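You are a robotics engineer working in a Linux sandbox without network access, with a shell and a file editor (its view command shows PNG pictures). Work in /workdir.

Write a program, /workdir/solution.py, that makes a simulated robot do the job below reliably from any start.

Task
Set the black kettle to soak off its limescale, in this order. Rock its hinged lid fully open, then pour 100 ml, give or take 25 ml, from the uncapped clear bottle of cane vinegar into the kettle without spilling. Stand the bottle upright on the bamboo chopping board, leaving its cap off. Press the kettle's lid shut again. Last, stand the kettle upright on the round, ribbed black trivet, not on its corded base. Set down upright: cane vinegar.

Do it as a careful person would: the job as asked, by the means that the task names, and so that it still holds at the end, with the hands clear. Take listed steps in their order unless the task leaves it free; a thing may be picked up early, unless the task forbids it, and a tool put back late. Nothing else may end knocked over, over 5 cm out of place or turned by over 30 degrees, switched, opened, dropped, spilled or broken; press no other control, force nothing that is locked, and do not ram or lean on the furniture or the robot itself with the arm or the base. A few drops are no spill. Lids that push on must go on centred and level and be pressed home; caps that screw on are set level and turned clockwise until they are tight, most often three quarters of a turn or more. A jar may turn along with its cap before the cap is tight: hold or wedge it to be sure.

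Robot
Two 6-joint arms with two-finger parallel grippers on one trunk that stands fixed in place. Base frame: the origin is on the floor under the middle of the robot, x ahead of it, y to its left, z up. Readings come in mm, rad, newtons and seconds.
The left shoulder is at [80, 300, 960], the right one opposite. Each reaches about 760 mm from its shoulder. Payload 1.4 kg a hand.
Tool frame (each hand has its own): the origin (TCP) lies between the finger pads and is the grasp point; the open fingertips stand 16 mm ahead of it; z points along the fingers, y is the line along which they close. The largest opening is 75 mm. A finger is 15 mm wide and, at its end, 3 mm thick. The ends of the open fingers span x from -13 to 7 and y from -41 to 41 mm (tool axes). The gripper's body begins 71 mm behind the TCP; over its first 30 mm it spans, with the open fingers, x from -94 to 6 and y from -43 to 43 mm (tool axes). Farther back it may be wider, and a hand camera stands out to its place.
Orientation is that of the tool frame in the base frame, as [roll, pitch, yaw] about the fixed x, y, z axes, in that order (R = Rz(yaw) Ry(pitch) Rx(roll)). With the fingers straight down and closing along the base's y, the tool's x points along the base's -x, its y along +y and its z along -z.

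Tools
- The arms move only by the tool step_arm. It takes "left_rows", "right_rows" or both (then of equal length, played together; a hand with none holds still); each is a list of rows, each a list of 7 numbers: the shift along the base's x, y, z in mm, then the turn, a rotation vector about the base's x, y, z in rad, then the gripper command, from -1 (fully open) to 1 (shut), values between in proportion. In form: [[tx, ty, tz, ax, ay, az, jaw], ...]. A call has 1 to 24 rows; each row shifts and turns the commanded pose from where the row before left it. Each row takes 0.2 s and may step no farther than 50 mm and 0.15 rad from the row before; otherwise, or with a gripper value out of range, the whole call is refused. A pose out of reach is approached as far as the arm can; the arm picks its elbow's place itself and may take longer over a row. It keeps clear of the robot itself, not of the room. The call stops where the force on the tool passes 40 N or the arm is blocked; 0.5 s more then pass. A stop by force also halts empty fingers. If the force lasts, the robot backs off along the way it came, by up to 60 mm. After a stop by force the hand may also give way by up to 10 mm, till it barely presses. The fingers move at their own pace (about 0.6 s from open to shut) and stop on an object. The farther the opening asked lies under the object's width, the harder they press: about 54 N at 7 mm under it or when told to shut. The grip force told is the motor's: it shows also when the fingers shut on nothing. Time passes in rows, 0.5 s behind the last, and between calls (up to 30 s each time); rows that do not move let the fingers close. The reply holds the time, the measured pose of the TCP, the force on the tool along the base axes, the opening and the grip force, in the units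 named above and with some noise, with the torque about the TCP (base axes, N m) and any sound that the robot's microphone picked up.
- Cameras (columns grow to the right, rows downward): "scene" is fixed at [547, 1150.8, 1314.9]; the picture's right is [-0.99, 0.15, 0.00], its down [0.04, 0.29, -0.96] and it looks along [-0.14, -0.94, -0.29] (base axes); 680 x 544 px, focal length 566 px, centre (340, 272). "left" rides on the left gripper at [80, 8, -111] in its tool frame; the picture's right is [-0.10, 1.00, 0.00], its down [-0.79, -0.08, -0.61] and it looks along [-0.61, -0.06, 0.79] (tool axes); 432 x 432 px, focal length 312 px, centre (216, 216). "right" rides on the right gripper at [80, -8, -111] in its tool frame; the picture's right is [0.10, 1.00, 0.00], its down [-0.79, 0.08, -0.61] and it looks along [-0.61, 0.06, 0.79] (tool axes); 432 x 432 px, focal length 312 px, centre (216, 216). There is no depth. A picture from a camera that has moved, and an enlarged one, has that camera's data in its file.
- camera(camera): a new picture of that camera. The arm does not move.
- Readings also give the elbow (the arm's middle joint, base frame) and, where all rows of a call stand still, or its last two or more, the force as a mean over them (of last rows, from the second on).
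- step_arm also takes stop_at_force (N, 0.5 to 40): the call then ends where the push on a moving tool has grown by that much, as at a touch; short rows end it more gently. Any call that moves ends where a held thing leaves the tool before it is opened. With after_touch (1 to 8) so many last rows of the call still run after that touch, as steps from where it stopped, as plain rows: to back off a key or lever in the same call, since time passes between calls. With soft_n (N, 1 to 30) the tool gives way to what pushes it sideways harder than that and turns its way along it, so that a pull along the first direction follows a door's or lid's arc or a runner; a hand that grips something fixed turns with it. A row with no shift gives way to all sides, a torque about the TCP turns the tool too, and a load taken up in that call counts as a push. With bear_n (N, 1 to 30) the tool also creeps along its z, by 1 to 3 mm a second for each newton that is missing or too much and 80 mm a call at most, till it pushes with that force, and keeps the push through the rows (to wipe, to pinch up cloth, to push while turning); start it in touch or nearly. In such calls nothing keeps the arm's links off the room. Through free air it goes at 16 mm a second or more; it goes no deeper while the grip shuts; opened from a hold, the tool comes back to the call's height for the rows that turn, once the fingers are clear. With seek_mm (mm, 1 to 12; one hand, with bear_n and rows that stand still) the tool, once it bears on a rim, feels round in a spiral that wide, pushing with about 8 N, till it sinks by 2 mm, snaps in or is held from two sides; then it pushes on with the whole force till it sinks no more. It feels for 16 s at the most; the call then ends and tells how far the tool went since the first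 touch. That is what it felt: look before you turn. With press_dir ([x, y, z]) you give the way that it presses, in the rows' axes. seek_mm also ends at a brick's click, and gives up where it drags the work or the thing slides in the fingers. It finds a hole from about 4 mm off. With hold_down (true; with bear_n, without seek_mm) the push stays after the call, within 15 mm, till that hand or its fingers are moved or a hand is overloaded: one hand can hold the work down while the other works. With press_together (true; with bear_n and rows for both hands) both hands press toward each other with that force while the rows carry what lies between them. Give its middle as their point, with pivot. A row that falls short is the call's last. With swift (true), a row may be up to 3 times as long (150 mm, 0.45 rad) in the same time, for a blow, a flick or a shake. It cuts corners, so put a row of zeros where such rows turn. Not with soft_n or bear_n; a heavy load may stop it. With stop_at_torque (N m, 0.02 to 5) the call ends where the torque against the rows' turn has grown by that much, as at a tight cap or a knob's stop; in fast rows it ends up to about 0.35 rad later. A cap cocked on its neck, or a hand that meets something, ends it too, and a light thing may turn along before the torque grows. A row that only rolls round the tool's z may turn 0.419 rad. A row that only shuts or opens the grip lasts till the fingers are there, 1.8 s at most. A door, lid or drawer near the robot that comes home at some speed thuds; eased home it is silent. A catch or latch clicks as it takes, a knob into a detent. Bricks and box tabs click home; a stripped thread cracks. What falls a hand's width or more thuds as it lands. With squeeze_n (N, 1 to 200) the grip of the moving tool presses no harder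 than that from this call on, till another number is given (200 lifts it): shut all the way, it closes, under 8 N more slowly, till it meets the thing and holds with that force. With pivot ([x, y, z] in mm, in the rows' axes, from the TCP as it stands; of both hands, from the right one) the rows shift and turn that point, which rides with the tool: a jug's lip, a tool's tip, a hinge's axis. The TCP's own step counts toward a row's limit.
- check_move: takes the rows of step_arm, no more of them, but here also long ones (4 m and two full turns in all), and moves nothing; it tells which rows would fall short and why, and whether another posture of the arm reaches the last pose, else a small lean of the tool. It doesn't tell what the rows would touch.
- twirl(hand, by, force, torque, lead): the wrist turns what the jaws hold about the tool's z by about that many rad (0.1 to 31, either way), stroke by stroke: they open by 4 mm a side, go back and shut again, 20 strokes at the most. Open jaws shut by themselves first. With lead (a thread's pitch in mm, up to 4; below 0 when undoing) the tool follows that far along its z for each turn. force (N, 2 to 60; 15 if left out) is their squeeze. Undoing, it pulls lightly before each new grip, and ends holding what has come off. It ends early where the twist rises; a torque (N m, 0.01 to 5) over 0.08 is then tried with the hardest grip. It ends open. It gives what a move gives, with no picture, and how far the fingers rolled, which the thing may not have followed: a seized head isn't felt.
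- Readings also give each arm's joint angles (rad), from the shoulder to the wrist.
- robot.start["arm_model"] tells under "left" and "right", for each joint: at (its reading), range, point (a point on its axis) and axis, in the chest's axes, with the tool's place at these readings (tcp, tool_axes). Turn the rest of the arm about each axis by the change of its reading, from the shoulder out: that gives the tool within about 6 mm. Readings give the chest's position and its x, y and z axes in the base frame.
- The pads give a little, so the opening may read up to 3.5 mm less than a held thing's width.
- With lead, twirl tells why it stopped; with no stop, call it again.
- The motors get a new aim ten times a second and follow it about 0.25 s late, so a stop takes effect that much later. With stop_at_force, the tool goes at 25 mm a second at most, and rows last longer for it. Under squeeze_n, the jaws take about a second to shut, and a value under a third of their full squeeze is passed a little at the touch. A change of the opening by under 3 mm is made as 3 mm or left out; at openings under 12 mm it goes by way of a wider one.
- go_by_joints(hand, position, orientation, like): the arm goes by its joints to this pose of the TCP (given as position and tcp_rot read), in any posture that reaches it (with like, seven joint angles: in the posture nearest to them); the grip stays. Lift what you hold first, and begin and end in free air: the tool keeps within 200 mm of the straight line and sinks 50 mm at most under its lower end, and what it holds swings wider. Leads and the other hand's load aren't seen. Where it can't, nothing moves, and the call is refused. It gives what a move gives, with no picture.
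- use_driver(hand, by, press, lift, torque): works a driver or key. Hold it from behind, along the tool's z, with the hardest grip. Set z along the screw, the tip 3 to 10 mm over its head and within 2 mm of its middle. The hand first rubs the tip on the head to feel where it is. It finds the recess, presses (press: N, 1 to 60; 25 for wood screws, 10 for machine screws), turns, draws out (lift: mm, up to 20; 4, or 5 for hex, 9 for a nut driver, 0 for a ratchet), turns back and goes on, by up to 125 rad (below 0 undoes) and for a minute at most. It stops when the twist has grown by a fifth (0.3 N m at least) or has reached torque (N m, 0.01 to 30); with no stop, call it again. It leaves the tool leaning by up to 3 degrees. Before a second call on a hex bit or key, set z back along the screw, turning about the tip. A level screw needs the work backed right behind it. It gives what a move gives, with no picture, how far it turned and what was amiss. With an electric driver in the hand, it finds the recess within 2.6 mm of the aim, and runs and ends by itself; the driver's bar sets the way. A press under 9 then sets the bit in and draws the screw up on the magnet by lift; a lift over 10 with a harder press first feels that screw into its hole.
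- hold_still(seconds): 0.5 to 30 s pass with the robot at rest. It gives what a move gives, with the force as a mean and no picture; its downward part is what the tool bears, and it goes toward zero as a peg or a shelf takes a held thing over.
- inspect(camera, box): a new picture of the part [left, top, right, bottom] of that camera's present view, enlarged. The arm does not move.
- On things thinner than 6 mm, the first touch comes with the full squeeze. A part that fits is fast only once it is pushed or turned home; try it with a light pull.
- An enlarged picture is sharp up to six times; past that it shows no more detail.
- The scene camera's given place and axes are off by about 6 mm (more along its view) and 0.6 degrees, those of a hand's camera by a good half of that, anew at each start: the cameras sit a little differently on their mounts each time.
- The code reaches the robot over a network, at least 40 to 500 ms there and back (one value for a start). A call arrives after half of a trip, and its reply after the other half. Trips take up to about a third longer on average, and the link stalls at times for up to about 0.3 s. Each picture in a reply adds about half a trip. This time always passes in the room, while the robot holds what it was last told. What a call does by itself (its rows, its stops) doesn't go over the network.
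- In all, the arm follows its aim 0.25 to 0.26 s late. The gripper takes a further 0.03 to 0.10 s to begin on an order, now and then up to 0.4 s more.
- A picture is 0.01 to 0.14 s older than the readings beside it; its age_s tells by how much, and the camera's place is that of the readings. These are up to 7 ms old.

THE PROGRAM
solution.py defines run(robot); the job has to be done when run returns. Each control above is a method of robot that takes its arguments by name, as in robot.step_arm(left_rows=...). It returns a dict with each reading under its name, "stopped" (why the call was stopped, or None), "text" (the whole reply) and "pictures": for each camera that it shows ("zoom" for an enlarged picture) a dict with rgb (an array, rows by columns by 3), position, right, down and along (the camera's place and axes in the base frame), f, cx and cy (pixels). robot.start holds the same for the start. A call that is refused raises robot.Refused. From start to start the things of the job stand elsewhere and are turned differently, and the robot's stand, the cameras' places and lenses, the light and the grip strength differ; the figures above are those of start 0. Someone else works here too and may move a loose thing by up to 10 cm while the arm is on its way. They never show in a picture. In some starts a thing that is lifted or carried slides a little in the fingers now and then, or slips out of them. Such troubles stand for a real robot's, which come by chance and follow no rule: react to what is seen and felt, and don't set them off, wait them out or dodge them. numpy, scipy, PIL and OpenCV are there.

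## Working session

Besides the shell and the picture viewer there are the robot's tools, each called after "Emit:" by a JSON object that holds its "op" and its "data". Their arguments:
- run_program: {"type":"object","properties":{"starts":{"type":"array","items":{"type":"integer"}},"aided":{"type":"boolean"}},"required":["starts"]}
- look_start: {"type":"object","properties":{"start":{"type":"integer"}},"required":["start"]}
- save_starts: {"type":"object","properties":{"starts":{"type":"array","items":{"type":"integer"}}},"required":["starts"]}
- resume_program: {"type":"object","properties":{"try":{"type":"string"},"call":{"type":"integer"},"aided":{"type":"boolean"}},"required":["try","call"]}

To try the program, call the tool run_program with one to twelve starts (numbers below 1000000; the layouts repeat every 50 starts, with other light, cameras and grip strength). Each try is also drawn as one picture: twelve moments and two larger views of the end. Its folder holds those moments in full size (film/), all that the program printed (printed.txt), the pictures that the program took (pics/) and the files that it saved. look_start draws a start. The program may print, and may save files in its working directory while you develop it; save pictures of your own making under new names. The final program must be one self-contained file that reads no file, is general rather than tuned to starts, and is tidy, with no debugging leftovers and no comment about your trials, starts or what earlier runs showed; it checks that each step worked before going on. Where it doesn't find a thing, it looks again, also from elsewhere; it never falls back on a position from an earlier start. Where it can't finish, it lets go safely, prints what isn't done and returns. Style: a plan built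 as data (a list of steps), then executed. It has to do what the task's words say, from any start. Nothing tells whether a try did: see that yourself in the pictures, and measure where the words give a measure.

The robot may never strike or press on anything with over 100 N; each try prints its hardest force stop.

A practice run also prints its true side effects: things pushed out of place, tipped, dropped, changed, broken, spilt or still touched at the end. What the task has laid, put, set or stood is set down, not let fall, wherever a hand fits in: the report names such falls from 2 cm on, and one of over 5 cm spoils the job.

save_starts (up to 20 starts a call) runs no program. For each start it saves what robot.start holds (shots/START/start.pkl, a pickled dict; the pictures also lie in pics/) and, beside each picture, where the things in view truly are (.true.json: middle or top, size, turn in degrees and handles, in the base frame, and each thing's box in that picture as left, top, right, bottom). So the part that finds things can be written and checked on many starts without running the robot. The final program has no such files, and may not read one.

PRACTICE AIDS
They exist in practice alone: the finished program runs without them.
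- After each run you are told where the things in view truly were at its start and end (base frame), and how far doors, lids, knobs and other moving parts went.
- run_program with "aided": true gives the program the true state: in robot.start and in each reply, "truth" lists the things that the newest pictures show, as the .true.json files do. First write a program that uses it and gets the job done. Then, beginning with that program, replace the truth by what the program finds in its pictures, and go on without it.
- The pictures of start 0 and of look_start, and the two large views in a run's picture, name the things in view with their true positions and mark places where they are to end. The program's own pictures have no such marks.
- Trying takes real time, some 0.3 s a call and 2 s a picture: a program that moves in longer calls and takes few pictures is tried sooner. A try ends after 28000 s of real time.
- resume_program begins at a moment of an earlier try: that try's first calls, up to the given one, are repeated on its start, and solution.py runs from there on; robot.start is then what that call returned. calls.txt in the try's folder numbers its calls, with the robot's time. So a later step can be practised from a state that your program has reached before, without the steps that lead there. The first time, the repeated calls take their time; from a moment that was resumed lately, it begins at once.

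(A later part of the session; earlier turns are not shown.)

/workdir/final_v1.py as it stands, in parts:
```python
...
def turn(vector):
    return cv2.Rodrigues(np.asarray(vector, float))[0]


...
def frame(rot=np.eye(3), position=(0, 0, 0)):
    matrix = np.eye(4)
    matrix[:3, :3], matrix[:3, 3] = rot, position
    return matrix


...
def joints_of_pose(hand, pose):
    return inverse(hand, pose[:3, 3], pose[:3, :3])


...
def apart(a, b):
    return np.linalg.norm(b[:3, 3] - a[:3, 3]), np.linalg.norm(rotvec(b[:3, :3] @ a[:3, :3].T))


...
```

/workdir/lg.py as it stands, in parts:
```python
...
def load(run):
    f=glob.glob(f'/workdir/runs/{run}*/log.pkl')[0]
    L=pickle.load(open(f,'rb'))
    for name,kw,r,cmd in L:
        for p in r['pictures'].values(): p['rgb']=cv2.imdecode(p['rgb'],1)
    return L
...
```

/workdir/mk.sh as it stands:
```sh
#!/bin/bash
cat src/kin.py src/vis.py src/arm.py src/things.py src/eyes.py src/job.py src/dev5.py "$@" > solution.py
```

View /workdir/v/lv_a.png

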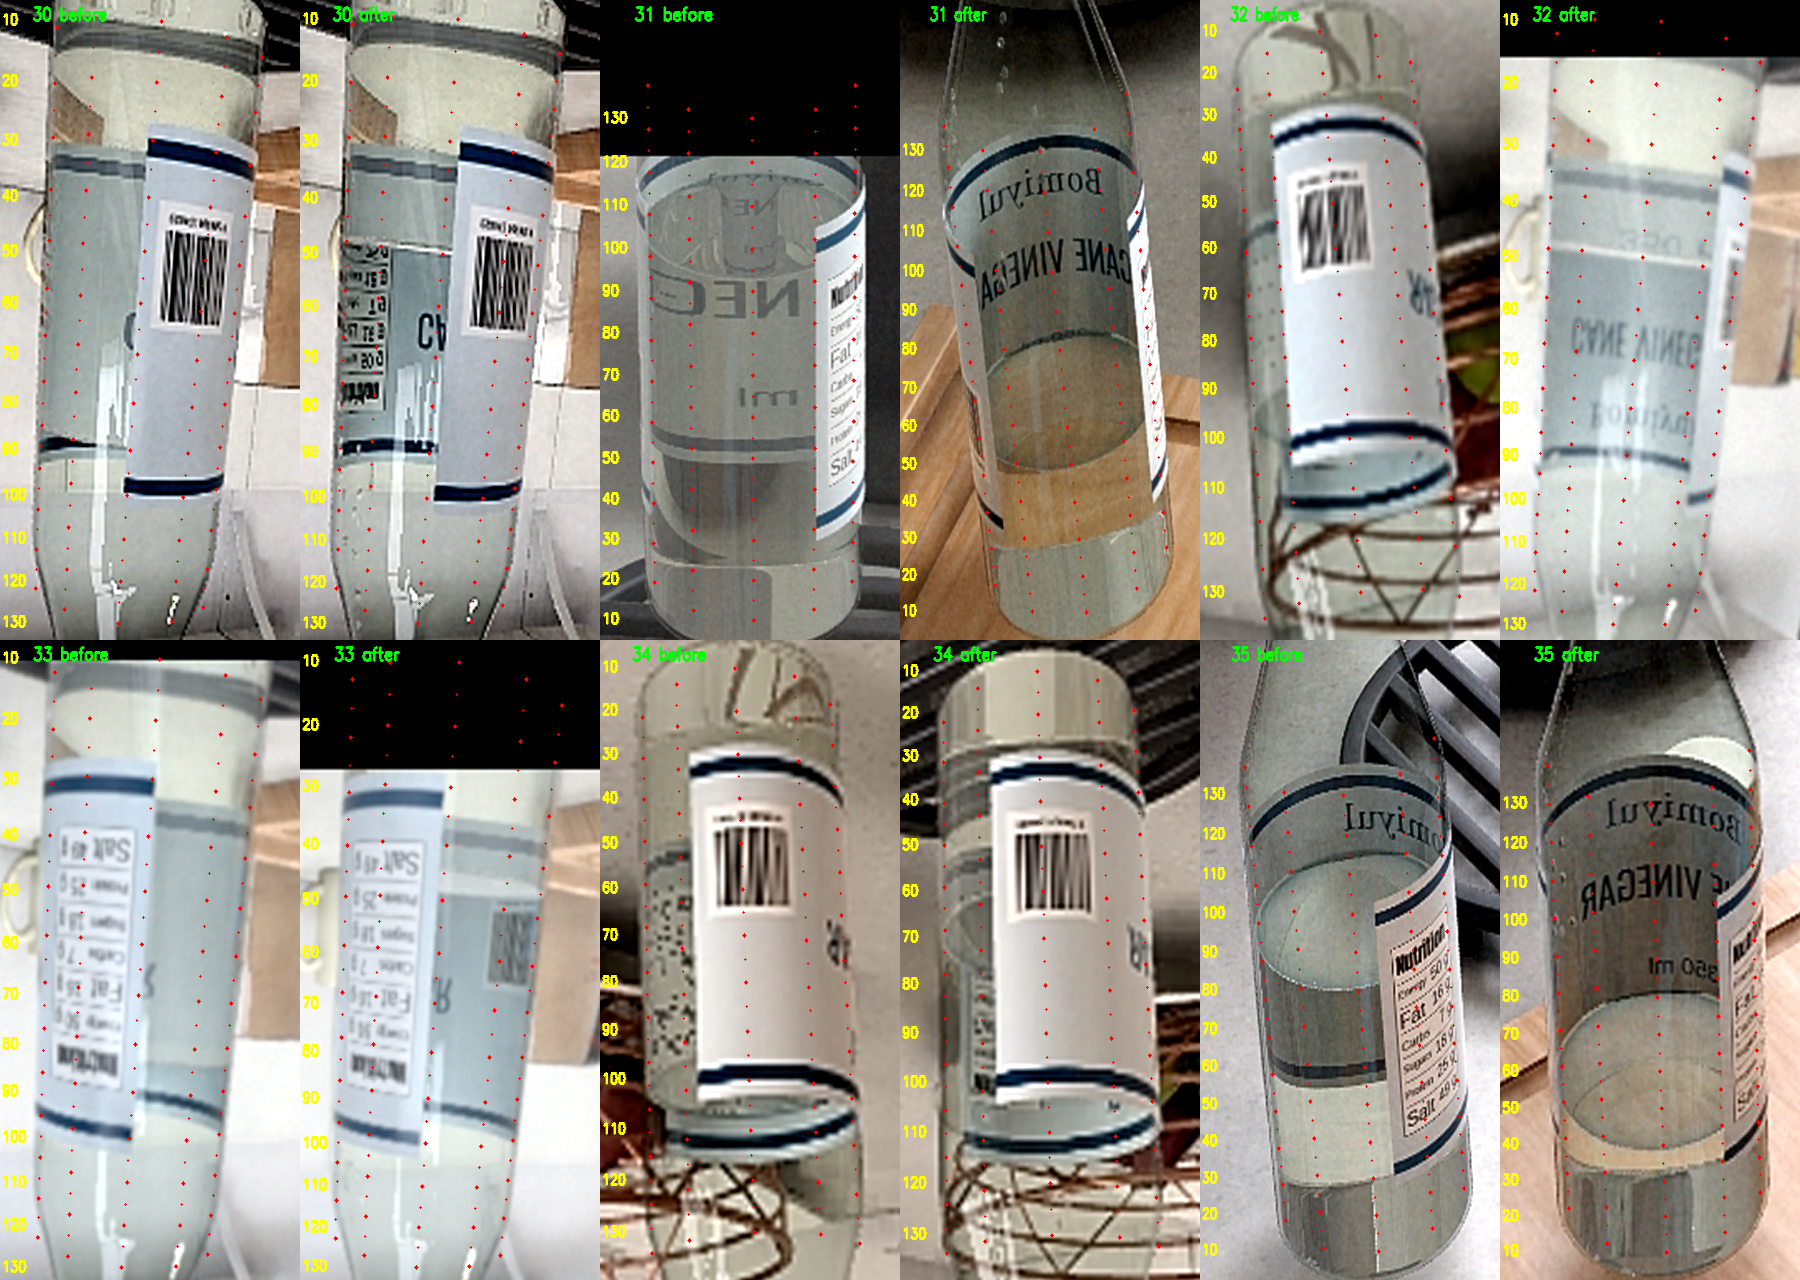

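View /workdir/v/lv_b.png

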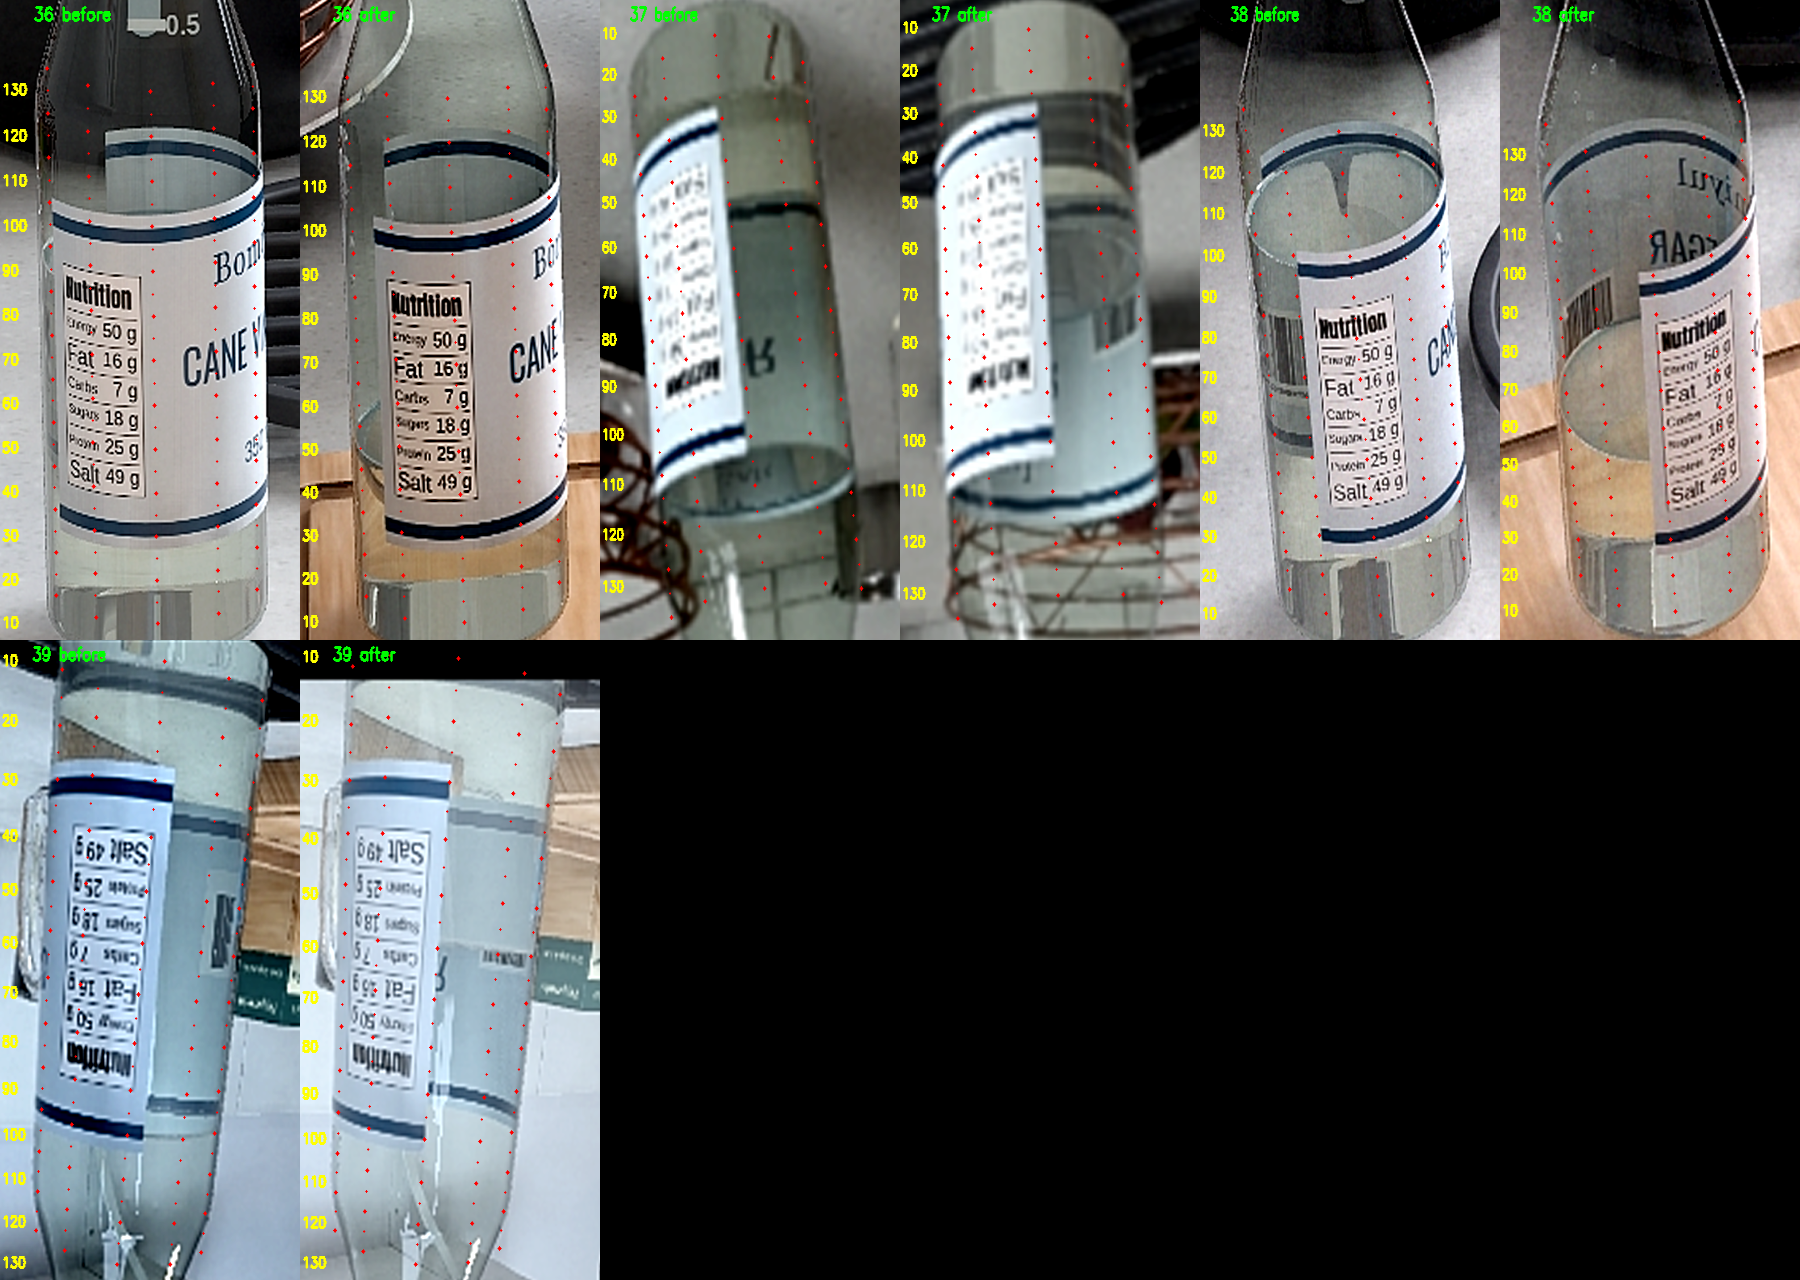

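```bash
cd /workdir && cmp solution.py final_v1.py
```

```text
(no output)
```

Emit:
{"op": "run_program", "data": {"starts": [40,41,42,43,44,45,46,47,48,49], "aided": false}}

```text
start 40: the program ran to its end; ended at 476 s after 290 calls; force stops 0; side effects: none; picture: runs/045_start40/film.png
truly, at the start (base frame, mm): kettle lid middle [454.0, -213.0, 1099.0], turned to -0.0 degrees (shut 0.0, open 82.0); cane vinegar bottle middle [640.0, 150.0, 1001.0], turned 48.0 degrees; kettle middle [482.0, -211.0, 998.0], turned 6.0 degrees; chopping board top [560.0, 470.0, 918.0], turned -90.0 degrees; trivet top [477.0, 64.0, 918.0], turned -176.0 degrees; mug middle [480.0, -460.0, 947.0], turned -150.0 degrees; bottle cap middle [500.0, 190.0, 909.0], turned -90.0 degrees; spotted baking dish middle [500.0, 500.0, 939.0], turned -105.0 degrees; trivet middle [477.0, 64.0, 909.0], turned -176.0 degrees; browned chicken drumstick middle [530.0, 464.0, 947.0], turned -90.0 degrees; browned chicken thigh middle [484.0, 540.0, 946.0], turned -90.0 degrees; bamboo chopping board middle [565.0, 469.0, 914.0], turned -92.0 degrees; crockery cupboard door middle [405.0, 287.0, 510.0], turned to 0.0 degrees (shut 0.0, open 94.0)
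truly, at the end (base frame, mm): kettle lid middle [483.0, 51.0, 1117.0], turned to -0.0 degrees (shut 0.0, open 82.0); cane vinegar bottle middle [653.0, 326.0, 1019.0], turned 65.0 degrees; kettle middle [490.0, 24.0, 1016.0], turned -73.0 degrees; chopping board top [560.0, 470.0, 918.0], turned -90.0 degrees; mug middle [480.0, -460.0, 947.0], turned -150.0 degrees; browned chicken thigh middle [484.0, 540.0, 946.0], turned -90.0 degrees
truly, parts that move: kettle lid turns from 0 (shut) to 82 (open) degrees: -0 at the start, -0 to 82 on the way, -0 at the end; crockery cupboard door turns from 0 (shut) to 94 (open) degrees: 0 at the start, 0 to 0 on the way, 0 at the end; kettle switch turns from 0 (shut) to 14 (open) degrees: -0 at the start, -0 to -0 on the way, 0 at the end
Poured 90 ml by weight
Done

start 41: the program ran to its end; ended at 507 s after 300 calls; force stops 0; side effects: none; picture: runs/045_start41/film.png
truly, at the start (base frame, mm): kettle lid middle [509.0, -192.0, 1099.0], turned to -0.0 degrees (shut 0.0, open 82.0); cane vinegar bottle middle [566.0, 146.0, 1001.0], turned 96.0 degrees; kettle middle [481.0, -187.0, 998.0], turned 170.0 degrees; trivet top [430.0, 40.0, 918.0], turned -90.0 degrees; bottle cap middle [450.0, 190.0, 909.0], turned -90.0 degrees; mug middle [430.0, -460.0, 947.0], turned -150.0 degrees; spotted baking dish middle [450.0, 500.0, 939.0], turned -105.0 degrees; browned chicken drumstick middle [480.0, 464.0, 947.0], turned -90.0 degrees; browned chicken thigh middle [434.0, 540.0, 946.0], turned -90.0 degrees; bamboo chopping board middle [515.0, 469.0, 914.0], turned -92.0 degrees; trivet middle [430.0, 40.0, 909.0], turned -90.0 degrees; kettle switch middle [474.0, -87.0, 922.0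], turned to -0.0 degrees (shut 0.0, open 14.0)
truly, at the end (base frame, mm): kettle lid middle [438.0, 29.0, 1117.0], turned to -0.0 degrees (shut 0.0, open 82.0); cane vinegar bottle middle [579.0, 320.0, 1019.0], turned 115.0 degrees; kettle middle [449.0, 3.0, 1016.0], turned -67.0 degrees; mug middle [430.0, -460.0, 947.0], turned -150.0 degrees; browned chicken thigh middle [434.0, 540.0, 946.0], turned -90.0 degrees; spotted baking dish middle [450.0, 500.0, 939.0], turned -105.0 degrees
truly, parts that move: kettle lid turns from 0 (shut) to 82 (open) degrees: -0 at the start, -0 to 82 on the way, -0 at the end; kettle switch turns from 0 (shut) to 14 (open) degrees: -0 at the start, -0 to -0 on the way, 0 at the end
Poured 104 ml by weight
Done

start 42: the program ran to its end; ended at 451 s after 278 calls; force stops 0; side effects: none; picture: runs/045_start42/film.png
truly, at the start (base frame, mm): kettle lid middle [525.0, -243.0, 1099.0], turned to -0.0 degrees (shut 0.0, open 82.0); cane vinegar bottle middle [693.0, 104.0, 1001.0], turned 145.0 degrees; kettle middle [538.0, -268.0, 998.0], turned -62.0 degrees; chopping board top [610.0, 420.0, 918.0], turned -90.0 degrees; trivet top [530.0, -10.0, 918.0], turned -90.0 degrees; bottle cap middle [550.0, 140.0, 909.0], turned -90.0 degrees; spotted baking dish middle [550.0, 450.0, 939.0], turned -105.0 degrees; browned chicken thigh middle [534.0, 490.0, 946.0], turned -90.0 degrees; mug middle [530.0, -510.0, 947.0], turned -150.0 degrees; browned chicken drumstick middle [580.0, 414.0, 947.0], turned -90.0 degrees; bamboo chopping board middle [615.0, 419.0, 914.0], turned -92.0 degrees; trivet middle [530.0, -10.0, 909.0], turned -90.0 degrees; crockery cupboard door middle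 [455.0, 237.0, 510.0], turned to 0.0 degrees (shut 0.0, open 94.0)
truly, at the end (base frame, mm): kettle lid middle [534.0, -17.0, 1117.0], turned to -0.0 degrees (shut 0.0, open 82.0); cane vinegar bottle middle [673.0, 276.0, 1019.0], turned 161.0 degrees; kettle middle [542.0, -44.0, 1016.0], turned -72.0 degrees; chopping board top [610.0, 420.0, 918.0], turned -90.0 degrees; kettle switch middle [457.0, -96.0, 940.0], turned to 0.0 degrees (shut 0.0, open 14.0); mug middle [530.0, -510.0, 947.0], turned -150.0 degrees
truly, parts that move: kettle lid turns from 0 (shut) to 82 (open) degrees: -0 at the start, -0 to 82 on the way, -0 at the end; crockery cupboard door turns from 0 (shut) to 94 (open) degrees: 0 at the start, 0 to 0 on the way, 0 at the end; kettle switch turns from 0 (shut) to 14 (open) degrees: -0 at the start, -0 to -0 on the way, 0 at the end
Poured 99 ml by weight
Done

start 43: the program ran to its end; ended at 470 s after 287 calls; force stops 0; side effects: none; picture: runs/045_start43/film.png
truly, at the start (base frame, mm): kettle lid middle [449.0, -184.0, 1099.0], turned to -0.0 degrees (shut 0.0, open 82.0); cane vinegar bottle middle [567.0, 161.0, 1001.0], turned 79.0 degrees; kettle middle [425.0, -198.0, 998.0], turned -149.0 degrees; chopping board top [510.0, 470.0, 918.0], turned -90.0 degrees; trivet top [430.0, 40.0, 918.0], turned -90.0 degrees; mug middle [430.0, -460.0, 947.0], turned -150.0 degrees; bottle cap middle [450.0, 190.0, 909.0], turned -90.0 degrees; spotted baking dish middle [450.0, 500.0, 939.0], turned -105.0 degrees; browned chicken drumstick middle [480.0, 464.0, 947.0], turned -90.0 degrees; browned chicken thigh middle [434.0, 540.0, 946.0], turned -90.0 degrees; bamboo chopping board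 middle [515.0, 469.0, 914.0], turned -92.0 degrees; trivet middle [430.0, 40.0, 909.0], turned -90.0 degrees; kettle switch middle [354.0, -128.0, 922.0], turned to -0.0 degrees (shut 0.0, open 14.0)
truly, at the end (base frame, mm): kettle lid middle [447.0, 40.0, 1117.0], turned to -0.0 degrees (shut 0.0, open 82.0); cane vinegar bottle middle [595.0, 325.0, 1019.0], turned 98.0 degrees; kettle middle [463.0, 17.0, 1016.0], turned -53.0 degrees; chopping board top [510.0, 470.0, 918.0], turned -90.0 degrees; mug middle [430.0, -460.0, 947.0], turned -150.0 degrees; kettle switch middle [400.0, -60.0, 940.0], turned to 0.0 degrees (shut 0.0, open 14.0); browned chicken thigh middle [434.0, 540.0, 946.0], turned -90.0 degrees; spotted baking dish middle [450.0, 500.0, 939.0], turned -105.0 degrees
truly, parts that move: kettle lid turns from 0 (shut) to 82 (open) degrees: -0 at the start, -0 to 82 on the way, -0 at the end; kettle switch turns from 0 (shut) to 14 (open) degrees: -0 at the start, -0 to -0 on the way, 0 at the end
Poured 100 ml by weight
Done

start 44: the program ran to its end; ended at 869 s after 535 calls; force stops 0; side effects: none; picture: runs/045_start44/film.png
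truly, at the start (base frame, mm): kettle lid middle [532.0, -166.0, 1099.0], turned to -0.0 degrees (shut 0.0, open 82.0); cane vinegar bottle middle [690.0, 214.0, 1001.0], turned 146.0 degrees; kettle middle [529.0, -194.0, 998.0], turned -95.0 degrees; trivet top [515.0, 63.0, 918.0], turned -170.0 degrees; kettle switch middle [431.0, -210.0, 922.0], turned to -0.0 degrees (shut 0.0, open 14.0); bottle cap middle [550.0, 240.0, 909.0], turned -90.0 degrees; mug middle [530.0, -410.0, 947.0], turned -150.0 degrees; trivet middle [515.0, 63.0, 909.0], turned -170.0 degrees; spotted baking dish middle [550.0, 550.0, 939.0], turned -105.0 degrees; browned chicken drumstick middle [580.0, 514.0, 947.0], turned -90.0 degrees; browned chicken thigh middle [534.0, 590.0, 946.0], turned -90.0 degrees; bamboo chopping board middle [615.0, 519.0, 914.0], turned -92.0 degrees; crockery cupboard door middle [455.0, 337.0, 510.0], turned to 0.0 degrees (shut 0.0, open 94.0)
truly, at the end (base frame, mm): kettle lid middle [540.0, -195.0, 1156.0], turned to 82.0 degrees (shut 0.0, open 82.0); cane vinegar bottle middle [547.0, 79.0, 1019.0], turned 118.0 degrees; kettle middle [536.0, -174.0, 998.0], turned -80.0 degrees; trivet top [515.0, 63.0, 918.0], turned -170.0 degrees; kettle switch middle [445.0, -213.0, 922.0], turned to 0.0 degrees (shut 0.0, open 14.0); mug middle [530.0, -410.0, 947.0], turned -150.0 degrees
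truly, parts that move: kettle lid turns from 0 (shut) to 82 (open) degrees: -0 at the start, -0 to 82 on the way, 82 at the end; kettle switch turns from 0 (shut) to 14 (open) degrees: -0 at the start, -0 to -0 on the way, 0 at the end; crockery cupboard door turns from 0 (shut) to 94 (open) degrees: 0 at the start, 0 to 0 on the way, 0 at the end
Trouble with 'pour 100 ml of vinegar into the kettle': the right arm stopped: stopped in row 2 (right hand): the arm was blocked; the commanded pose is now the measured one
Trouble with 'pour 100 ml of vinegar into the kettle': the right arm stopped: stopped in row 7 (right hand): the arm was blocked; the commanded pose is now the measured one
Trouble with 'pour 100 ml of vinegar into the kettle': the right arm stopped: stopped in row 7 (right hand): the arm was blocked; the commanded pose is now the measured one
Trouble with 'pour 100 ml of vinegar into the kettle': the right arm stopped: stopped in row 2 (right hand): the arm was blocked; the commanded pose is now the measured one
Trouble with 'pour 100 ml of vinegar into the kettle': the right arm stopped: stopped in row 2 (right hand): the arm was blocked; the commanded pose is now the measured one
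Trouble with 'pour 100 ml of vinegar into the kettle': the bottle has slid in the fingers
Trouble with 'pour 100 ml of vinegar into the kettle': the right arm stopped: stopped in row 2 (right hand): the arm was blocked; the commanded pose is now the measured one
Trouble with 'pour 100 ml of vinegar into the kettle': the right arm stopped: stopped in row 7 (right hand): the arm was blocked; the commanded pose is now the measured one
Trouble with 'pour 100 ml of vinegar into the kettle': the right arm stopped: stopped in row 2 (right hand): the arm was blocked; the commanded pose is now the measured one
Trouble with 'pour 100 ml of vinegar into the kettle': the right arm stopped: stopped in row 2 (right hand): the arm was blocked; the commanded pose is now the measured one
Not done: pour 100 ml of vinegar into the kettle; stand the bottle on the chopping board; press the lid shut; stand the kettle on the trivet; see that all stands where it should

start 45: the program ran to its end; ended at 470 s after 305 calls; force stops 0; side effects: none; picture: runs/045_start45/film.png
truly, at the start (base frame, mm): kettle lid middle [543.0, -109.0, 1099.0], turned to -0.0 degrees (shut 0.0, open 82.0); cane vinegar bottle middle [682.0, 211.0, 1001.0], turned -179.0 degrees; kettle middle [515.0, -114.0, 998.0], turned -169.0 degrees; trivet top [530.0, 90.0, 918.0], turned -90.0 degrees; bottle cap middle [550.0, 240.0, 909.0], turned -90.0 degrees; mug middle [530.0, -410.0, 947.0], turned -150.0 degrees; trivet middle [530.0, 90.0, 909.0], turned -90.0 degrees; kettle switch middle [473.0, -24.0, 922.0], turned to -0.0 degrees (shut 0.0, open 14.0); spotted baking dish middle [550.0, 550.0, 939.0], turned -105.0 degrees; browned chicken drumstick middle [580.0,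 514.0, 947.0], turned -90.0 degrees; browned chicken thigh middle [534.0, 590.0, 946.0], turned -90.0 degrees; bamboo chopping board middle [615.0, 519.0, 914.0], turned -92.0 degrees; crockery cupboard door middle [455.0, 337.0, 510.0], turned to 0.0 degrees (shut 0.0, open 94.0)
truly, at the end (base frame, mm): kettle lid middle [542.0, 75.0, 1117.0], turned to -0.0 degrees (shut 0.0, open 82.0); cane vinegar bottle middle [753.0, 362.0, 1019.0], turned -169.0 degrees; kettle middle [553.0, 50.0, 1016.0], turned -65.0 degrees; mug middle [530.0, -410.0, 947.0], turned -150.0 degrees; kettle switch middle [476.0, -12.0, 940.0], turned to 0.0 degrees (shut 0.0, open 14.0)
truly, parts that move: kettle lid turns from 0 (shut) to 82 (open) degrees: -0 at the start, -0 to 82 on the way, -0 at the end; kettle switch turns from 0 (shut) to 14 (open) degrees: -0 at the start, -0 to -0 on the way, 0 at the end; crockery cupboard door turns from 0 (shut) to 94 (open) degrees: 0 at the start, 0 to 0 on the way, 0 at the end
Poured 88 ml by weight
Done

start 46: the program ran to its end; ended at 480 s after 310 calls; force stops 0; side effects: none; picture: runs/045_start46/film.png
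truly, at the start (base frame, mm): kettle lid middle [537.0, -212.0, 1099.0], turned to -0.0 degrees (shut 0.0, open 82.0); cane vinegar bottle middle [707.0, 210.0, 1001.0], turned 108.0 degrees; kettle middle [541.0, -184.0, 998.0], turned 82.0 degrees; trivet top [516.0, 60.0, 918.0], turned 12.0 degrees; bottle cap middle [550.0, 240.0, 909.0], turned -90.0 degrees; mug middle [530.0, -410.0, 947.0], turned -150.0 degrees; trivet middle [516.0, 60.0, 909.0], turned 12.0 degrees; spotted baking dish middle [550.0, 550.0, 939.0], turned -105.0 degrees; kettle switch middle [640.0, -173.0, 922.0], turned to -0.0 degrees (shut 0.0, open 14.0); browned chicken drumstick middle [580.0, 514.0, 947.0], turned -90.0 degrees; browned chicken thigh middle [534.0, 590.0, 946.0], turned -90.0 degrees; bamboo chopping board middle [615.0, 519.0, 914.0], turned -92.0 degrees; crockery cupboard door middle [455.0, 337.0, 510.0], turned to 0.0 degrees (shut 0.0, open 94.0)
truly, at the end (base frame, mm): kettle lid middle [527.0, 54.0, 1117.0], turned to -0.0 degrees (shut 0.0, open 82.0); cane vinegar bottle middle [695.0, 376.0, 1019.0], turned 121.0 degrees; kettle middle [537.0, 27.0, 1016.0], turned -69.0 degrees; mug middle [530.0, -410.0, 947.0], turned -150.0 degrees; kettle switch middle [456.0, -30.0, 940.0], turned to 0.0 degrees (shut 0.0, open 14.0)
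truly, parts that move: kettle lid turns from 0 (shut) to 82 (open) degrees: -0 at the start, -0 to 82 on the way, -0 at the end; kettle switch turns from 0 (shut) to 14 (open) degrees: -0 at the start, -0 to -0 on the way, 0 at the end; crockery cupboard door turns from 0 (shut) to 94 (open) degrees: 0 at the start, 0 to 0 on the way, 0 at the end
Poured 105 ml by weight
Done

start 47: the program ran to its end; ended at 572 s after 315 calls; force stops 0; side effects: none; picture: runs/045_start47/film.png
truly, at the start (base frame, mm): kettle lid middle [506.0, -154.0, 1099.0], turned to -0.0 degrees (shut 0.0, open 82.0); cane vinegar bottle middle [645.0, 158.0, 1001.0], turned 35.0 degrees; kettle middle [478.0, -153.0, 998.0], turned -180.0 degrees; chopping board top [560.0, 470.0, 918.0], turned -90.0 degrees; trivet top [480.0, 40.0, 918.0], turned -90.0 degrees; bottle cap middle [500.0, 190.0, 909.0], turned -90.0 degrees; mug middle [480.0, -460.0, 947.0], turned -150.0 degrees; spotted baking dish middle [500.0, 500.0, 939.0], turned -105.0 degrees; kettle switch middle [454.0, -56.0, 922.0], turned to -0.0 degrees (shut 0.0, open 14.0); browned chicken drumstick middle [530.0, 464.0, 947.0], turned -90.0 degrees; browned chicken thigh middle [484.0, 540.0, 946.0], turned -90.0 degrees; bamboo chopping board middle [565.0, 469.0, 914.0], turned -92.0 degrees; trivet middle [480.0, 40.0, 909.0], turned -90.0 degrees; crockery cupboard door middle [405.0, 287.0, 510.0], turned to 0.0 degrees (shut 0.0, open 94.0)
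truly, at the end (base frame, mm): kettle lid middle [488.0, 34.0, 1117.0], turned to -0.0 degrees (shut 0.0, open 82.0); cane vinegar bottle middle [670.0, 339.0, 1019.0], turned 52.0 degrees; kettle middle [498.0, 8.0, 1016.0], turned -68.0 degrees; chopping board top [560.0, 470.0, 918.0], turned -90.0 degrees; mug middle [480.0, -460.0, 947.0], turned -150.0 degrees; kettle switch middle [417.0, -50.0, 940.0], turned to 0.0 degrees (shut 0.0, open 14.0); browned chicken thigh middle [484.0, 540.0, 946.0], turned -90.0 degrees
truly, parts that move: kettle lid turns from 0 (shut) to 82 (open) degrees: -0 at the start, -0 to 82 on the way, -0 at the end; kettle switch turns from 0 (shut) to 14 (open) degrees: -0 at the start, -0 to -0 on the way, 0 at the end; crockery cupboard door turns from 0 (shut) to 94 (open) degrees: 0 at the start, 0 to 0 on the way, 0 at the end
Trouble with 'pass the bottle to the pouring hand by way of the trivet': the bottle has slid in the fingers
Poured 90 ml by weight
Done

start 48: the program ran to its end; ended at 556 s after 310 calls; force stops 0; side effects: none; picture: runs/045_start48/film.png
truly, at the start (base frame, mm): kettle lid middle [502.0, -192.0, 1099.0], turned to -0.0 degrees (shut 0.0, open 82.0); cane vinegar bottle middle [626.0, 189.0, 1001.0], turned -101.0 degrees; kettle middle [487.0, -168.0, 998.0], turned 122.0 degrees; chopping board top [560.0, 520.0, 918.0], turned -90.0 degrees; trivet top [453.0, 80.0, 918.0], turned 87.0 degrees; bottle cap middle [500.0, 240.0, 909.0], turned -90.0 degrees; mug middle [480.0, -410.0, 947.0], turned -150.0 degrees; trivet middle [453.0, 80.0, 909.0], turned 87.0 degrees; spotted baking dish middle [500.0, 550.0, 939.0], turned -105.0 degrees; kettle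 switch middle [556.0, -97.0, 922.0], turned to -0.0 degrees (shut 0.0, open 14.0); browned chicken drumstick middle [530.0, 514.0, 947.0], turned -90.0 degrees; bamboo chopping board middle [565.0, 519.0, 914.0], turned -92.0 degrees; browned chicken thigh middle [484.0, 590.0, 946.0], turned -90.0 degrees; crockery cupboard door middle [405.0, 337.0, 510.0], turned to 0.0 degrees (shut 0.0, open 94.0); kettle base middle [749.0, -337.0, 911.0], turned 180.0 degrees
truly, at the end (base frame, mm): kettle lid middle [459.0, 66.0, 1117.0], turned to -0.0 degrees (shut 0.0, open 82.0); cane vinegar bottle middle [662.0, 389.0, 1019.0], turned -82.0 degrees; kettle middle [470.0, 40.0, 1016.0], turned -66.0 degrees; chopping board top [560.0, 520.0, 918.0], turned -90.0 degrees; mug middle [480.0, -410.0, 947.0], turned -150.0 degrees
truly, parts that move: kettle lid turns from 0 (shut) to 82 (open) degrees: -0 at the start, -0 to 82 on the way, -0 at the end; kettle switch turns from 0 (shut) to 14 (open) degrees: -0 at the start, -0 to -0 on the way, 0 at the end; crockery cupboard door turns from 0 (shut) to 94 (open) degrees: 0 at the start, 0 to 0 on the way, 0 at the end
Poured 104 ml by weight
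Done

start 49: the program ran to its end; ended at 581 s after 379 calls; force stops 0; side effects: none; picture: runs/045_start49/film.png
truly, at the start (base frame, mm): kettle lid middle [442.0, -139.0, 1099.0], turned to -0.0 degrees (shut 0.0, open 82.0); cane vinegar bottle middle [566.0, 206.0, 1001.0], turned 1.0 degrees; kettle middle [446.0, -167.0, 998.0], turned -80.0 degrees; chopping board top [510.0, 520.0, 918.0], turned -90.0 degrees; trivet top [430.0, 90.0, 918.0], turned -90.0 degrees; mug middle [430.0, -410.0, 947.0], turned -150.0 degrees; kettle switch middle [355.0, -207.0, 922.0], turned to -0.0 degrees (shut 0.0, open 14.0); bottle cap middle [450.0, 240.0, 909.0], turned -90.0 degrees; trivet middle [430.0, 90.0, 909.0], turned -90.0 degrees; browned chicken drumstick middle [480.0, 514.0, 947.0], turned -90.0 degrees; spotted baking dish middle [450.0, 550.0, 939.0], turned -105.0 degrees; kettle base middle [699.0, -337.0, 911.0], turned 180.0 degrees; bamboo chopping board middle [515.0, 519.0, 914.0], turned -92.0 degrees; browned chicken thigh middle [434.0, 590.0, 946.0], turned -90.0 degrees; red onion middle [704.0, -30.0, 934.0], turned -92.0 degrees; lime middle [687.0, 17.0, 930.0], turned -92.0 degrees
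truly, at the end (base frame, mm): kettle lid middle [441.0, 85.0, 1117.0], turned to -0.0 degrees (shut 0.0, open 82.0); cane vinegar bottle middle [574.0, 382.0, 1019.0], turned 21.0 degrees; kettle middle [452.0, 59.0, 1016.0], turned -66.0 degrees; chopping board top [510.0, 520.0, 918.0], turned -90.0 degrees; mug middle [430.0, -410.0, 947.0], turned -150.0 degrees; browned chicken thigh middle [434.0, 590.0, 946.0], turned -90.0 degrees; spotted baking dish middle [450.0, 550.0, 939.0], turned -105.0 degrees
truly, parts that move: kettle lid turns from 0 (shut) to 82 (open) degrees: -0 at the start, -0 to 82 on the way, -0 at the end; kettle switch turns from 0 (shut) to 14 (open) degrees: -0 at the start, -0 to -0 on the way, 0 at the end
Trouble with 'pass the bottle to the pouring hand by way of the trivet': the bottle does not sit in the fingers as it should
Trouble with 'pass the bottle to the pouring hand by way of the trivet': the bottle has slid in the fingers
Poured 104 ml by weight
Done
```

```bash
cd /workdir && echo "TRIES=2; STEPS=(0,7)" > cmd.py && ./mk.sh cmd.py && python3 -c "import solution"; sed -n 100,135p runs/045_start44/calls.txt | tr '\n' ';'
```

```text
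100 178.0 s camera;101 180.8 s step_arm;102 182.0 s step_arm;103 183.1 s step_arm;104 183.4 s camera;105 186.3 s step_arm;106 187.4 s step_arm;107 188.4 s step_arm;108 190.3 s step_arm;109 191.9 s step_arm;110 194.2 s step_arm;111 195.9 s step_arm;112 197.3 s step_arm;113 198.6 s step_arm;114 200.2 s step_arm;115 201.5 s step_arm;116 202.7 s step_arm;117 204.0 s step_arm;118 205.2 s step_arm;119 206.5 s step_arm;120 207.7 s step_arm;121 209.0 s step_arm;122 211.4 s step_arm;123 217.1 s step_arm;124 219.5 s step_arm;125 220.1 s inspect;126 221.1 s inspect;127 221.7 s inspect;128 222.7 s inspect;129 223.3 s inspect;130 226.8 s step_arm;131 227.1 s camera;132 229.3 s step_arm;133 229.6 s camera;134 230.6 s camera;135 231.7 s inspect;
```

Emit:
{"op": "run_program", "data": {"starts": [44], "aided": true}}

```text
start 44: the program ran to its end; ended at 267 s after 158 calls; force stops 0; side effects: none; picture: runs/046_start44/film.png
truly, at the start (base frame, mm): kettle lid middle [532.0, -166.0, 1099.0], turned to -0.0 degrees (shut 0.0, open 82.0); cane vinegar bottle middle [690.0, 214.0, 1001.0], turned 146.0 degrees; kettle middle [529.0, -194.0, 998.0], turned -95.0 degrees; trivet top [515.0, 63.0, 918.0], turned -170.0 degrees; kettle switch middle [431.0, -210.0, 922.0], turned to -0.0 degrees (shut 0.0, open 14.0); bottle cap middle [550.0, 240.0, 909.0], turned -90.0 degrees; mug middle [530.0, -410.0, 947.0], turned -150.0 degrees; trivet middle [515.0, 63.0, 909.0], turned -170.0 degrees; spotted baking dish middle [550.0, 550.0, 939.0], turned -105.0 degrees; browned chicken drumstick middle [580.0, 514.0, 947.0], turned -90.0 degrees; browned chicken thigh middle [534.0, 590.0, 946.0], turned -90.0 degrees; bamboo chopping board middle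 [615.0, 519.0, 914.0], turned -92.0 degrees; crockery cupboard door middle [455.0, 337.0, 510.0], turned to 0.0 degrees (shut 0.0, open 94.0)
truly, at the end (base frame, mm): kettle lid middle [545.0, -192.0, 1156.0], turned to 82.0 degrees (shut 0.0, open 82.0); cane vinegar bottle middle [536.0, 73.0, 1019.0], turned 122.0 degrees; kettle middle [541.0, -170.0, 998.0], turned -79.0 degrees; trivet top [515.0, 63.0, 918.0], turned -170.0 degrees; kettle switch middle [450.0, -212.0, 922.0], turned to 0.0 degrees (shut 0.0, open 14.0); mug middle [530.0, -410.0, 947.0], turned -150.0 degrees
truly, parts that move: kettle lid turns from 0 (shut) to 82 (open) degrees: -0 at the start, -0 to 82 on the way, 82 at the end; kettle switch turns from 0 (shut) to 14 (open) degrees: -0 at the start, -0 to -0 on the way, 0 at the end; crockery cupboard door turns from 0 (shut) to 94 (open) degrees: 0 at the start, 0 to 0 on the way, 0 at the end
Trouble with 'pour 100 ml of vinegar into the kettle': the right arm stopped: stopped in row 7 (right hand): the held thing left the tool; the commanded pose is now the measured one
Trouble with 'pour 100 ml of vinegar into the kettle': the right arm stopped: stopped in row 2 (right hand): the arm was blocked; the commanded pose is now the measured one
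NOT DONE pour 100 ml of vinegar into the kettle
```

```bash
cd /workdir && awk '/MARK.*open_lid/{f=1} f{print}' runs/046_start44/notes.txt | grep -v -E "slow|survey" | cut -c1-190
```

```text
MARK 43 t 72.2 open_lid
   weigh 56 0.238 sd 0.076 joints [0.32 0.33 0.11] band 1.04
MARK 56 t 102.6 weigh_empty_hand
   look 60 bottle share 0.80 x [-0.4 -0.6  0.6 -0.5 -0.   0.3 -0.2  0.6 -0.   0. ] err [0. 3.] tilt 0
   look 63 bottle share 0.75 x [ 0.   0.  -0.1 -0.1  0.1  0.5 -0.4 -0.1  0.   0. ] err [-2.  2.] tilt 0
   look 66 bottle share 0.78 x [ 0.  -0.2  0.2  0.4  0.1  0.4  0.9 -0.2 -0.   0. ] err [1. 2.] tilt 0
   pinch 71 t 131.7 p [ 692.  215. 1075.] off [ 0.3 -0.3 -2.6] [-0.1 -0.  -0.1] lag 5 gap 27.2 ofs [-0.3 -1.3  2.  -1.9  0.7  1.6]
   seat 74 share 0.79 [-4.4  0.2  0.1] [-0.   0.7  0.2]
   unmoved 78 trivet ('0.72', array([-0.,  1., -0.]))
   sink 80 6:6.3(12) 2:2.1(10) -2:3.9(6) -6:0.8(6) -10:3.9(2) -14:0.6(1) -18:0.1(1)
   down 86 t 152.8 p [ 531.   76. 1093.] off [ 0.4  1.1 19. ] [-0.9 -2.   0.1] lag 19 gap 27.2 ofs [-0.3 -1.3  2.  -1.9  0.7  1.6]
      err [6. 3.] tilt 2 foot 919
   look 90 bottle share 0.81 x [-0.  -0.2 -0.4 -0.4 -0.1  0.  -0.4  0.2  0.   0. ] err [-1.  6.] tilt 0
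MARK 91 t 163.0 bottle_to_trivet
   look 93 kettle share 0.71 x [-0.5 -0.6 -0.9 -0.5  0.1  0.6 -0.1  1.3  0.2  0.5] err [-7.  8.] tilt 0 yaw -0 lid 84/82.0
   look 96 bottle share 0.48 x [-0.6 -0.9 -0.8 -0.4  0.7  1.1  0.2  1.1  0.   0. ] err [ 2. 19.] tilt 0
   look 98 bottle share 0.59 x [ 0.1  0.8  0.4  0.4 -0.5 -1.4 -0.8 -0.3 -0.   0. ] err [-4. 16.] tilt 0
   look 102 bottle share 0.56 x [-0.2 -0.5  0.  -0.1 -0.1  0.1  0.3  0.5  0.   0. ] err [-3. 18.] tilt 0
   pinch 107 t 188.1 p [ 532.   89. 1004.] off [-0.2 -0.1 -1. ] [-0.4  0.3  0.1] lag 5 gap 56.6 ofs [-0.2  5.9 -5.7  7.7 -0.   1.2]
  !! 109 stopped in row 7 (right hand): the held thing left the tool; the commanded pose is now the measured one
TROUBLE 109 ['pour', 'lift_bottle', 'follow', 'send'] the right arm stopped: stopped in row 7 (right hand): the held thing left the tool; the commanded pose is now the measured one
   look 126 trivet share 0.81 x [-0.2 -0.5 -0.8 -0.3 -0.3  0.1 -1.3  0.3 -0.   0. ] err [-4. 11.] tilt 0
   front 128 [-1.76 81.93  0.79]
   look 129 kettle share 0.78 x [-0.2  0.7  1.2  0.3  0.3  0.2 -1.  -0.   0.  -0.2] err [-4.  7.] tilt 0 yaw -3 lid 82/82.0
   look 132 bottle share 0.47 x [-0.1 -1.  -0.9 -0.6 -0.5 -0.2 -0.1  0.9  0.   0. ] err [ 8. 18.] tilt 0
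   look 134 bottle share 0.62 x [ 0.   1.1  0.5  0.3 -0.1 -0.3 -1.3 -1.   0.   0. ] err [-1. 11.] tilt 0
   look 137 bottle share 0.57 x [-0.3 -0.4  0.1  0.1 -0.1  0.3  0.4  0.7  0.   0. ] err [ 0. 14.] tilt 0
   pinch 140 t 237.1 p [ 538.   88. 1006.] off [-0.2  0.9  0.3] [-0.  -0.1 -0.2] lag 3 gap 56.0 ofs [-0.5  5.9 -5.6  7.5 -0.3  1.3]
  !! 143 stopped in row 2 (right hand): the arm was blocked; the commanded pose is now the measured one
TROUBLE 143 ['pour', 'lift_bottle', 'settle', 'send'] the right arm stopped: stopped in row 2 (right hand): the arm was blocked; the commanded pose is now the measured one
   sink 149 6:4.0(11) 2:2.5(8) -2:5.5(3) -6:0.9(2) -10:0.2(2)
   down 153 t 254.9 p [ 537.   86. 1007.] off [-1.2 -1.  11.7] [ 0.7 -0.8  0.1] lag 3 gap 56.0 ofs [-0.5  5.9 -5.6  7.5 -0.3  1.3]
      err [ 2. 14.] tilt 1 foot 920
```

```bash
cd /workdir && python3 - <<'E'
import pickle,numpy as np
import final_v1 as S
from scipy.spatial.transform import Rotation as R
np.set_printoptions(precision=3,suppress=True,linewidth=200)
def show(run,a,b):
    L=pickle.load(open(f'runs/{run}/log.pkl','rb'))
    def rd(r): return S.frame(R.from_euler('xyz',r['right_tcp_rot']).as_matrix(),r['right_position'])
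    P=rd(L[0][2])
    for n in range(1,b+1):
        name,kw,r,_=L[n]
        if name=='go_by_joints' and kw['hand']=='right': P=S.frame(R.from_euler('xyz',kw['orientation']).as_matrix(),kw['position'])
        for row in kw.get('right_rows',[]): P=S.frame(S.turn(row[3:6])@P[:3,:3],P[:3,3]+row[:3])
        if 'right_position' not in r: continue
        Q=rd(r)
        if n>=a and name in('step_arm','go_by_joints'): print(n,name,len(kw.get('right_rows',[])),'t',r['t'],'cmd',P[:3,3].round(),'at',Q[:3,3].round(),'lag %.0f %.2f'%S.apart(P,Q),'dq',(S.joints_of_pose('right',P)-S.joints_of_pose('right',Q)),'F',r['right_force'],(r['stopped'] or '')[:50])
        if r['stopped']: P=Q
show('046_start44',138,147)
print(); show('043_start21',106,116)
E
grep -h "blocked" runs/*/notes.txt | cut -c1-90 | sort | uniq -c | sort -rn | head
```

```text
138 step_arm 6 t 234.2 cmd [ 528.   87. 1050.] at [ 529.   85. 1052.] lag 3 0.01 dq [ 0.007  0.003 -0.     0.002 -0.012 -0.001] F [-5.3, -5.0, -1.6] 
139 step_arm 1 t 235.2 cmd [ 527.   86. 1047.] at [ 528.   85. 1050.] lag 3 0.01 dq [ 0.004  0.003  0.001  0.    -0.006 -0.002] F [-1.8, -3.0, -1.5] 
140 step_arm 1 t 237.1 cmd [ 527.   86. 1047.] at [ 528.   86. 1049.] lag 3 0.01 dq [ 0.004  0.002  0.001  0.001 -0.006 -0.001] F [-2.9, -2.8, 0.5] 
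141 step_arm 4 t 238.8 cmd [ 530.   89. 1076.] at [ 528.   85. 1051.] lag 25 0.08 dq [ 0.004 -0.013 -0.011 -0.052 -0.005  0.002] F [-1.4, -1.7, -2.2] 
142 step_arm 7 t 241.0 cmd [ 528.   88. 1125.] at [ 530.   87. 1081.] lag 44 0.10 dq [ 0.004 -0.04  -0.023 -0.042 -0.004  0.002] F [-0.5, 0.2, -4.4] 
143 step_arm 2 t 242.8 cmd [ 525.   85. 1141.] at [ 524.   82. 1080.] lag 61 0.16 dq [ 0.003 -0.046 -0.025 -0.093 -0.005  0.001] F [-0.2, -0.6, -1.7] stopped in row 2 (right hand): the arm was blocked
145 step_arm 2 t 244.6 cmd [ 530.   86. 1107.] at [ 531.   88. 1097.] lag 11 0.03 dq [-0.002 -0.017  0.012 -0.026  0.005  0.005] F [3.3, 2.7, 0.3] 
146 step_arm 2 t 245.8 cmd [ 527.   84. 1091.] at [ 529.   85. 1083.] lag 8 0.02 dq [-0.001 -0.018  0.01  -0.008  0.007  0.005] F [2.5, 2.1, -1.1] 
147 step_arm 1 t 247.0 cmd [ 525.   83. 1086.] at [ 527.   84. 1077.] lag 10 0.02 dq [-0.001 -0.018  0.004 -0.005  0.005  0.004] F [-2.8, -1.7, -4.2] 

106 step_arm 1 t 201.1 cmd [ 474.  -94. 1014.] at [ 471.  -95. 1013.] lag 4 0.01 dq [-0.003  0.01  -0.013  0.002  0.004 -0.007] F [-2.5, -1.5, 1.0] 
107 step_arm 1 t 202.2 cmd [ 473.  -95. 1013.] at [ 471.  -95. 1013.] lag 2 0.01 dq [ 0.001  0.008 -0.009  0.001 -0.005 -0.006] F [-1.1, -0.5, 0.7] 
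108 step_arm 1 t 204.3 cmd [ 473.  -95. 1013.] at [ 471.  -95. 1013.] lag 2 0.00 dq [ 0.001  0.007 -0.008 -0.001 -0.005 -0.   ] F [-1.7, -1.2, 0.4] 
109 step_arm 4 t 205.9 cmd [ 479.  -92. 1035.] at [ 472.  -96. 1013.] lag 24 0.07 dq [ 0.002 -0.006 -0.02  -0.048 -0.006  0.   ] F [-2.5, 0.8, -1.2] 
110 step_arm 7 t 208.2 cmd [ 478.  -92. 1086.] at [ 470.  -94. 1054.] lag 33 0.10 dq [-0.002 -0.018 -0.027 -0.053 -0.005  0.   ] F [0.3, -0.9, -6.8] 
111 step_arm 1 t 209.2 cmd [ 477.  -93. 1093.] at [ 470.  -96. 1059.] lag 35 0.11 dq [ 0.001 -0.02  -0.026 -0.06  -0.01   0.005] F [1.5, 0.1, -5.6] 
113 step_arm 1 t 210.9 cmd [ 473.  -95. 1089.] at [ 468.  -97. 1058.] lag 31 0.09 dq [ 0.    -0.023 -0.019 -0.052 -0.003  0.003] F [0.6, 0.4, -5.0] 
114 go_by_joints 0 t 211.9 cmd [ 473.  -95. 1089.] at [ 468.  -98. 1058.] lag 31 0.09 dq [ 0.001 -0.023 -0.019 -0.052 -0.003  0.004] F [1.3, -0.1, -3.7] 
115 step_arm 7 t 214.2 cmd [ 473.  -95. 1089.] at [ 470.  -98. 1072.] lag 18 0.06 dq [ 0.003 -0.007 -0.011 -0.039 -0.004  0.001] F [1.5, 0.5, -0.1] 
116 step_arm 7 t 216.4 cmd [ 473.  -95. 1089.] at [ 466.  -99. 1050.] lag 40 0.12 dq [ 0.002 -0.027 -0.029 -0.062 -0.003  0.002] F [0.0, -0.1, -5.4] 
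      1 TROUBLE 143 ['pour', 'lift_bottle', 'settle', 'send'] the right arm stopped: stopped in ro
      1   !! 9 stopped in row 6 (right hand): the arm was blocked; the commanded pose is now the m
      1   !! 143 stopped in row 2 (right hand): the arm was blocked; the commanded pose is now the
```

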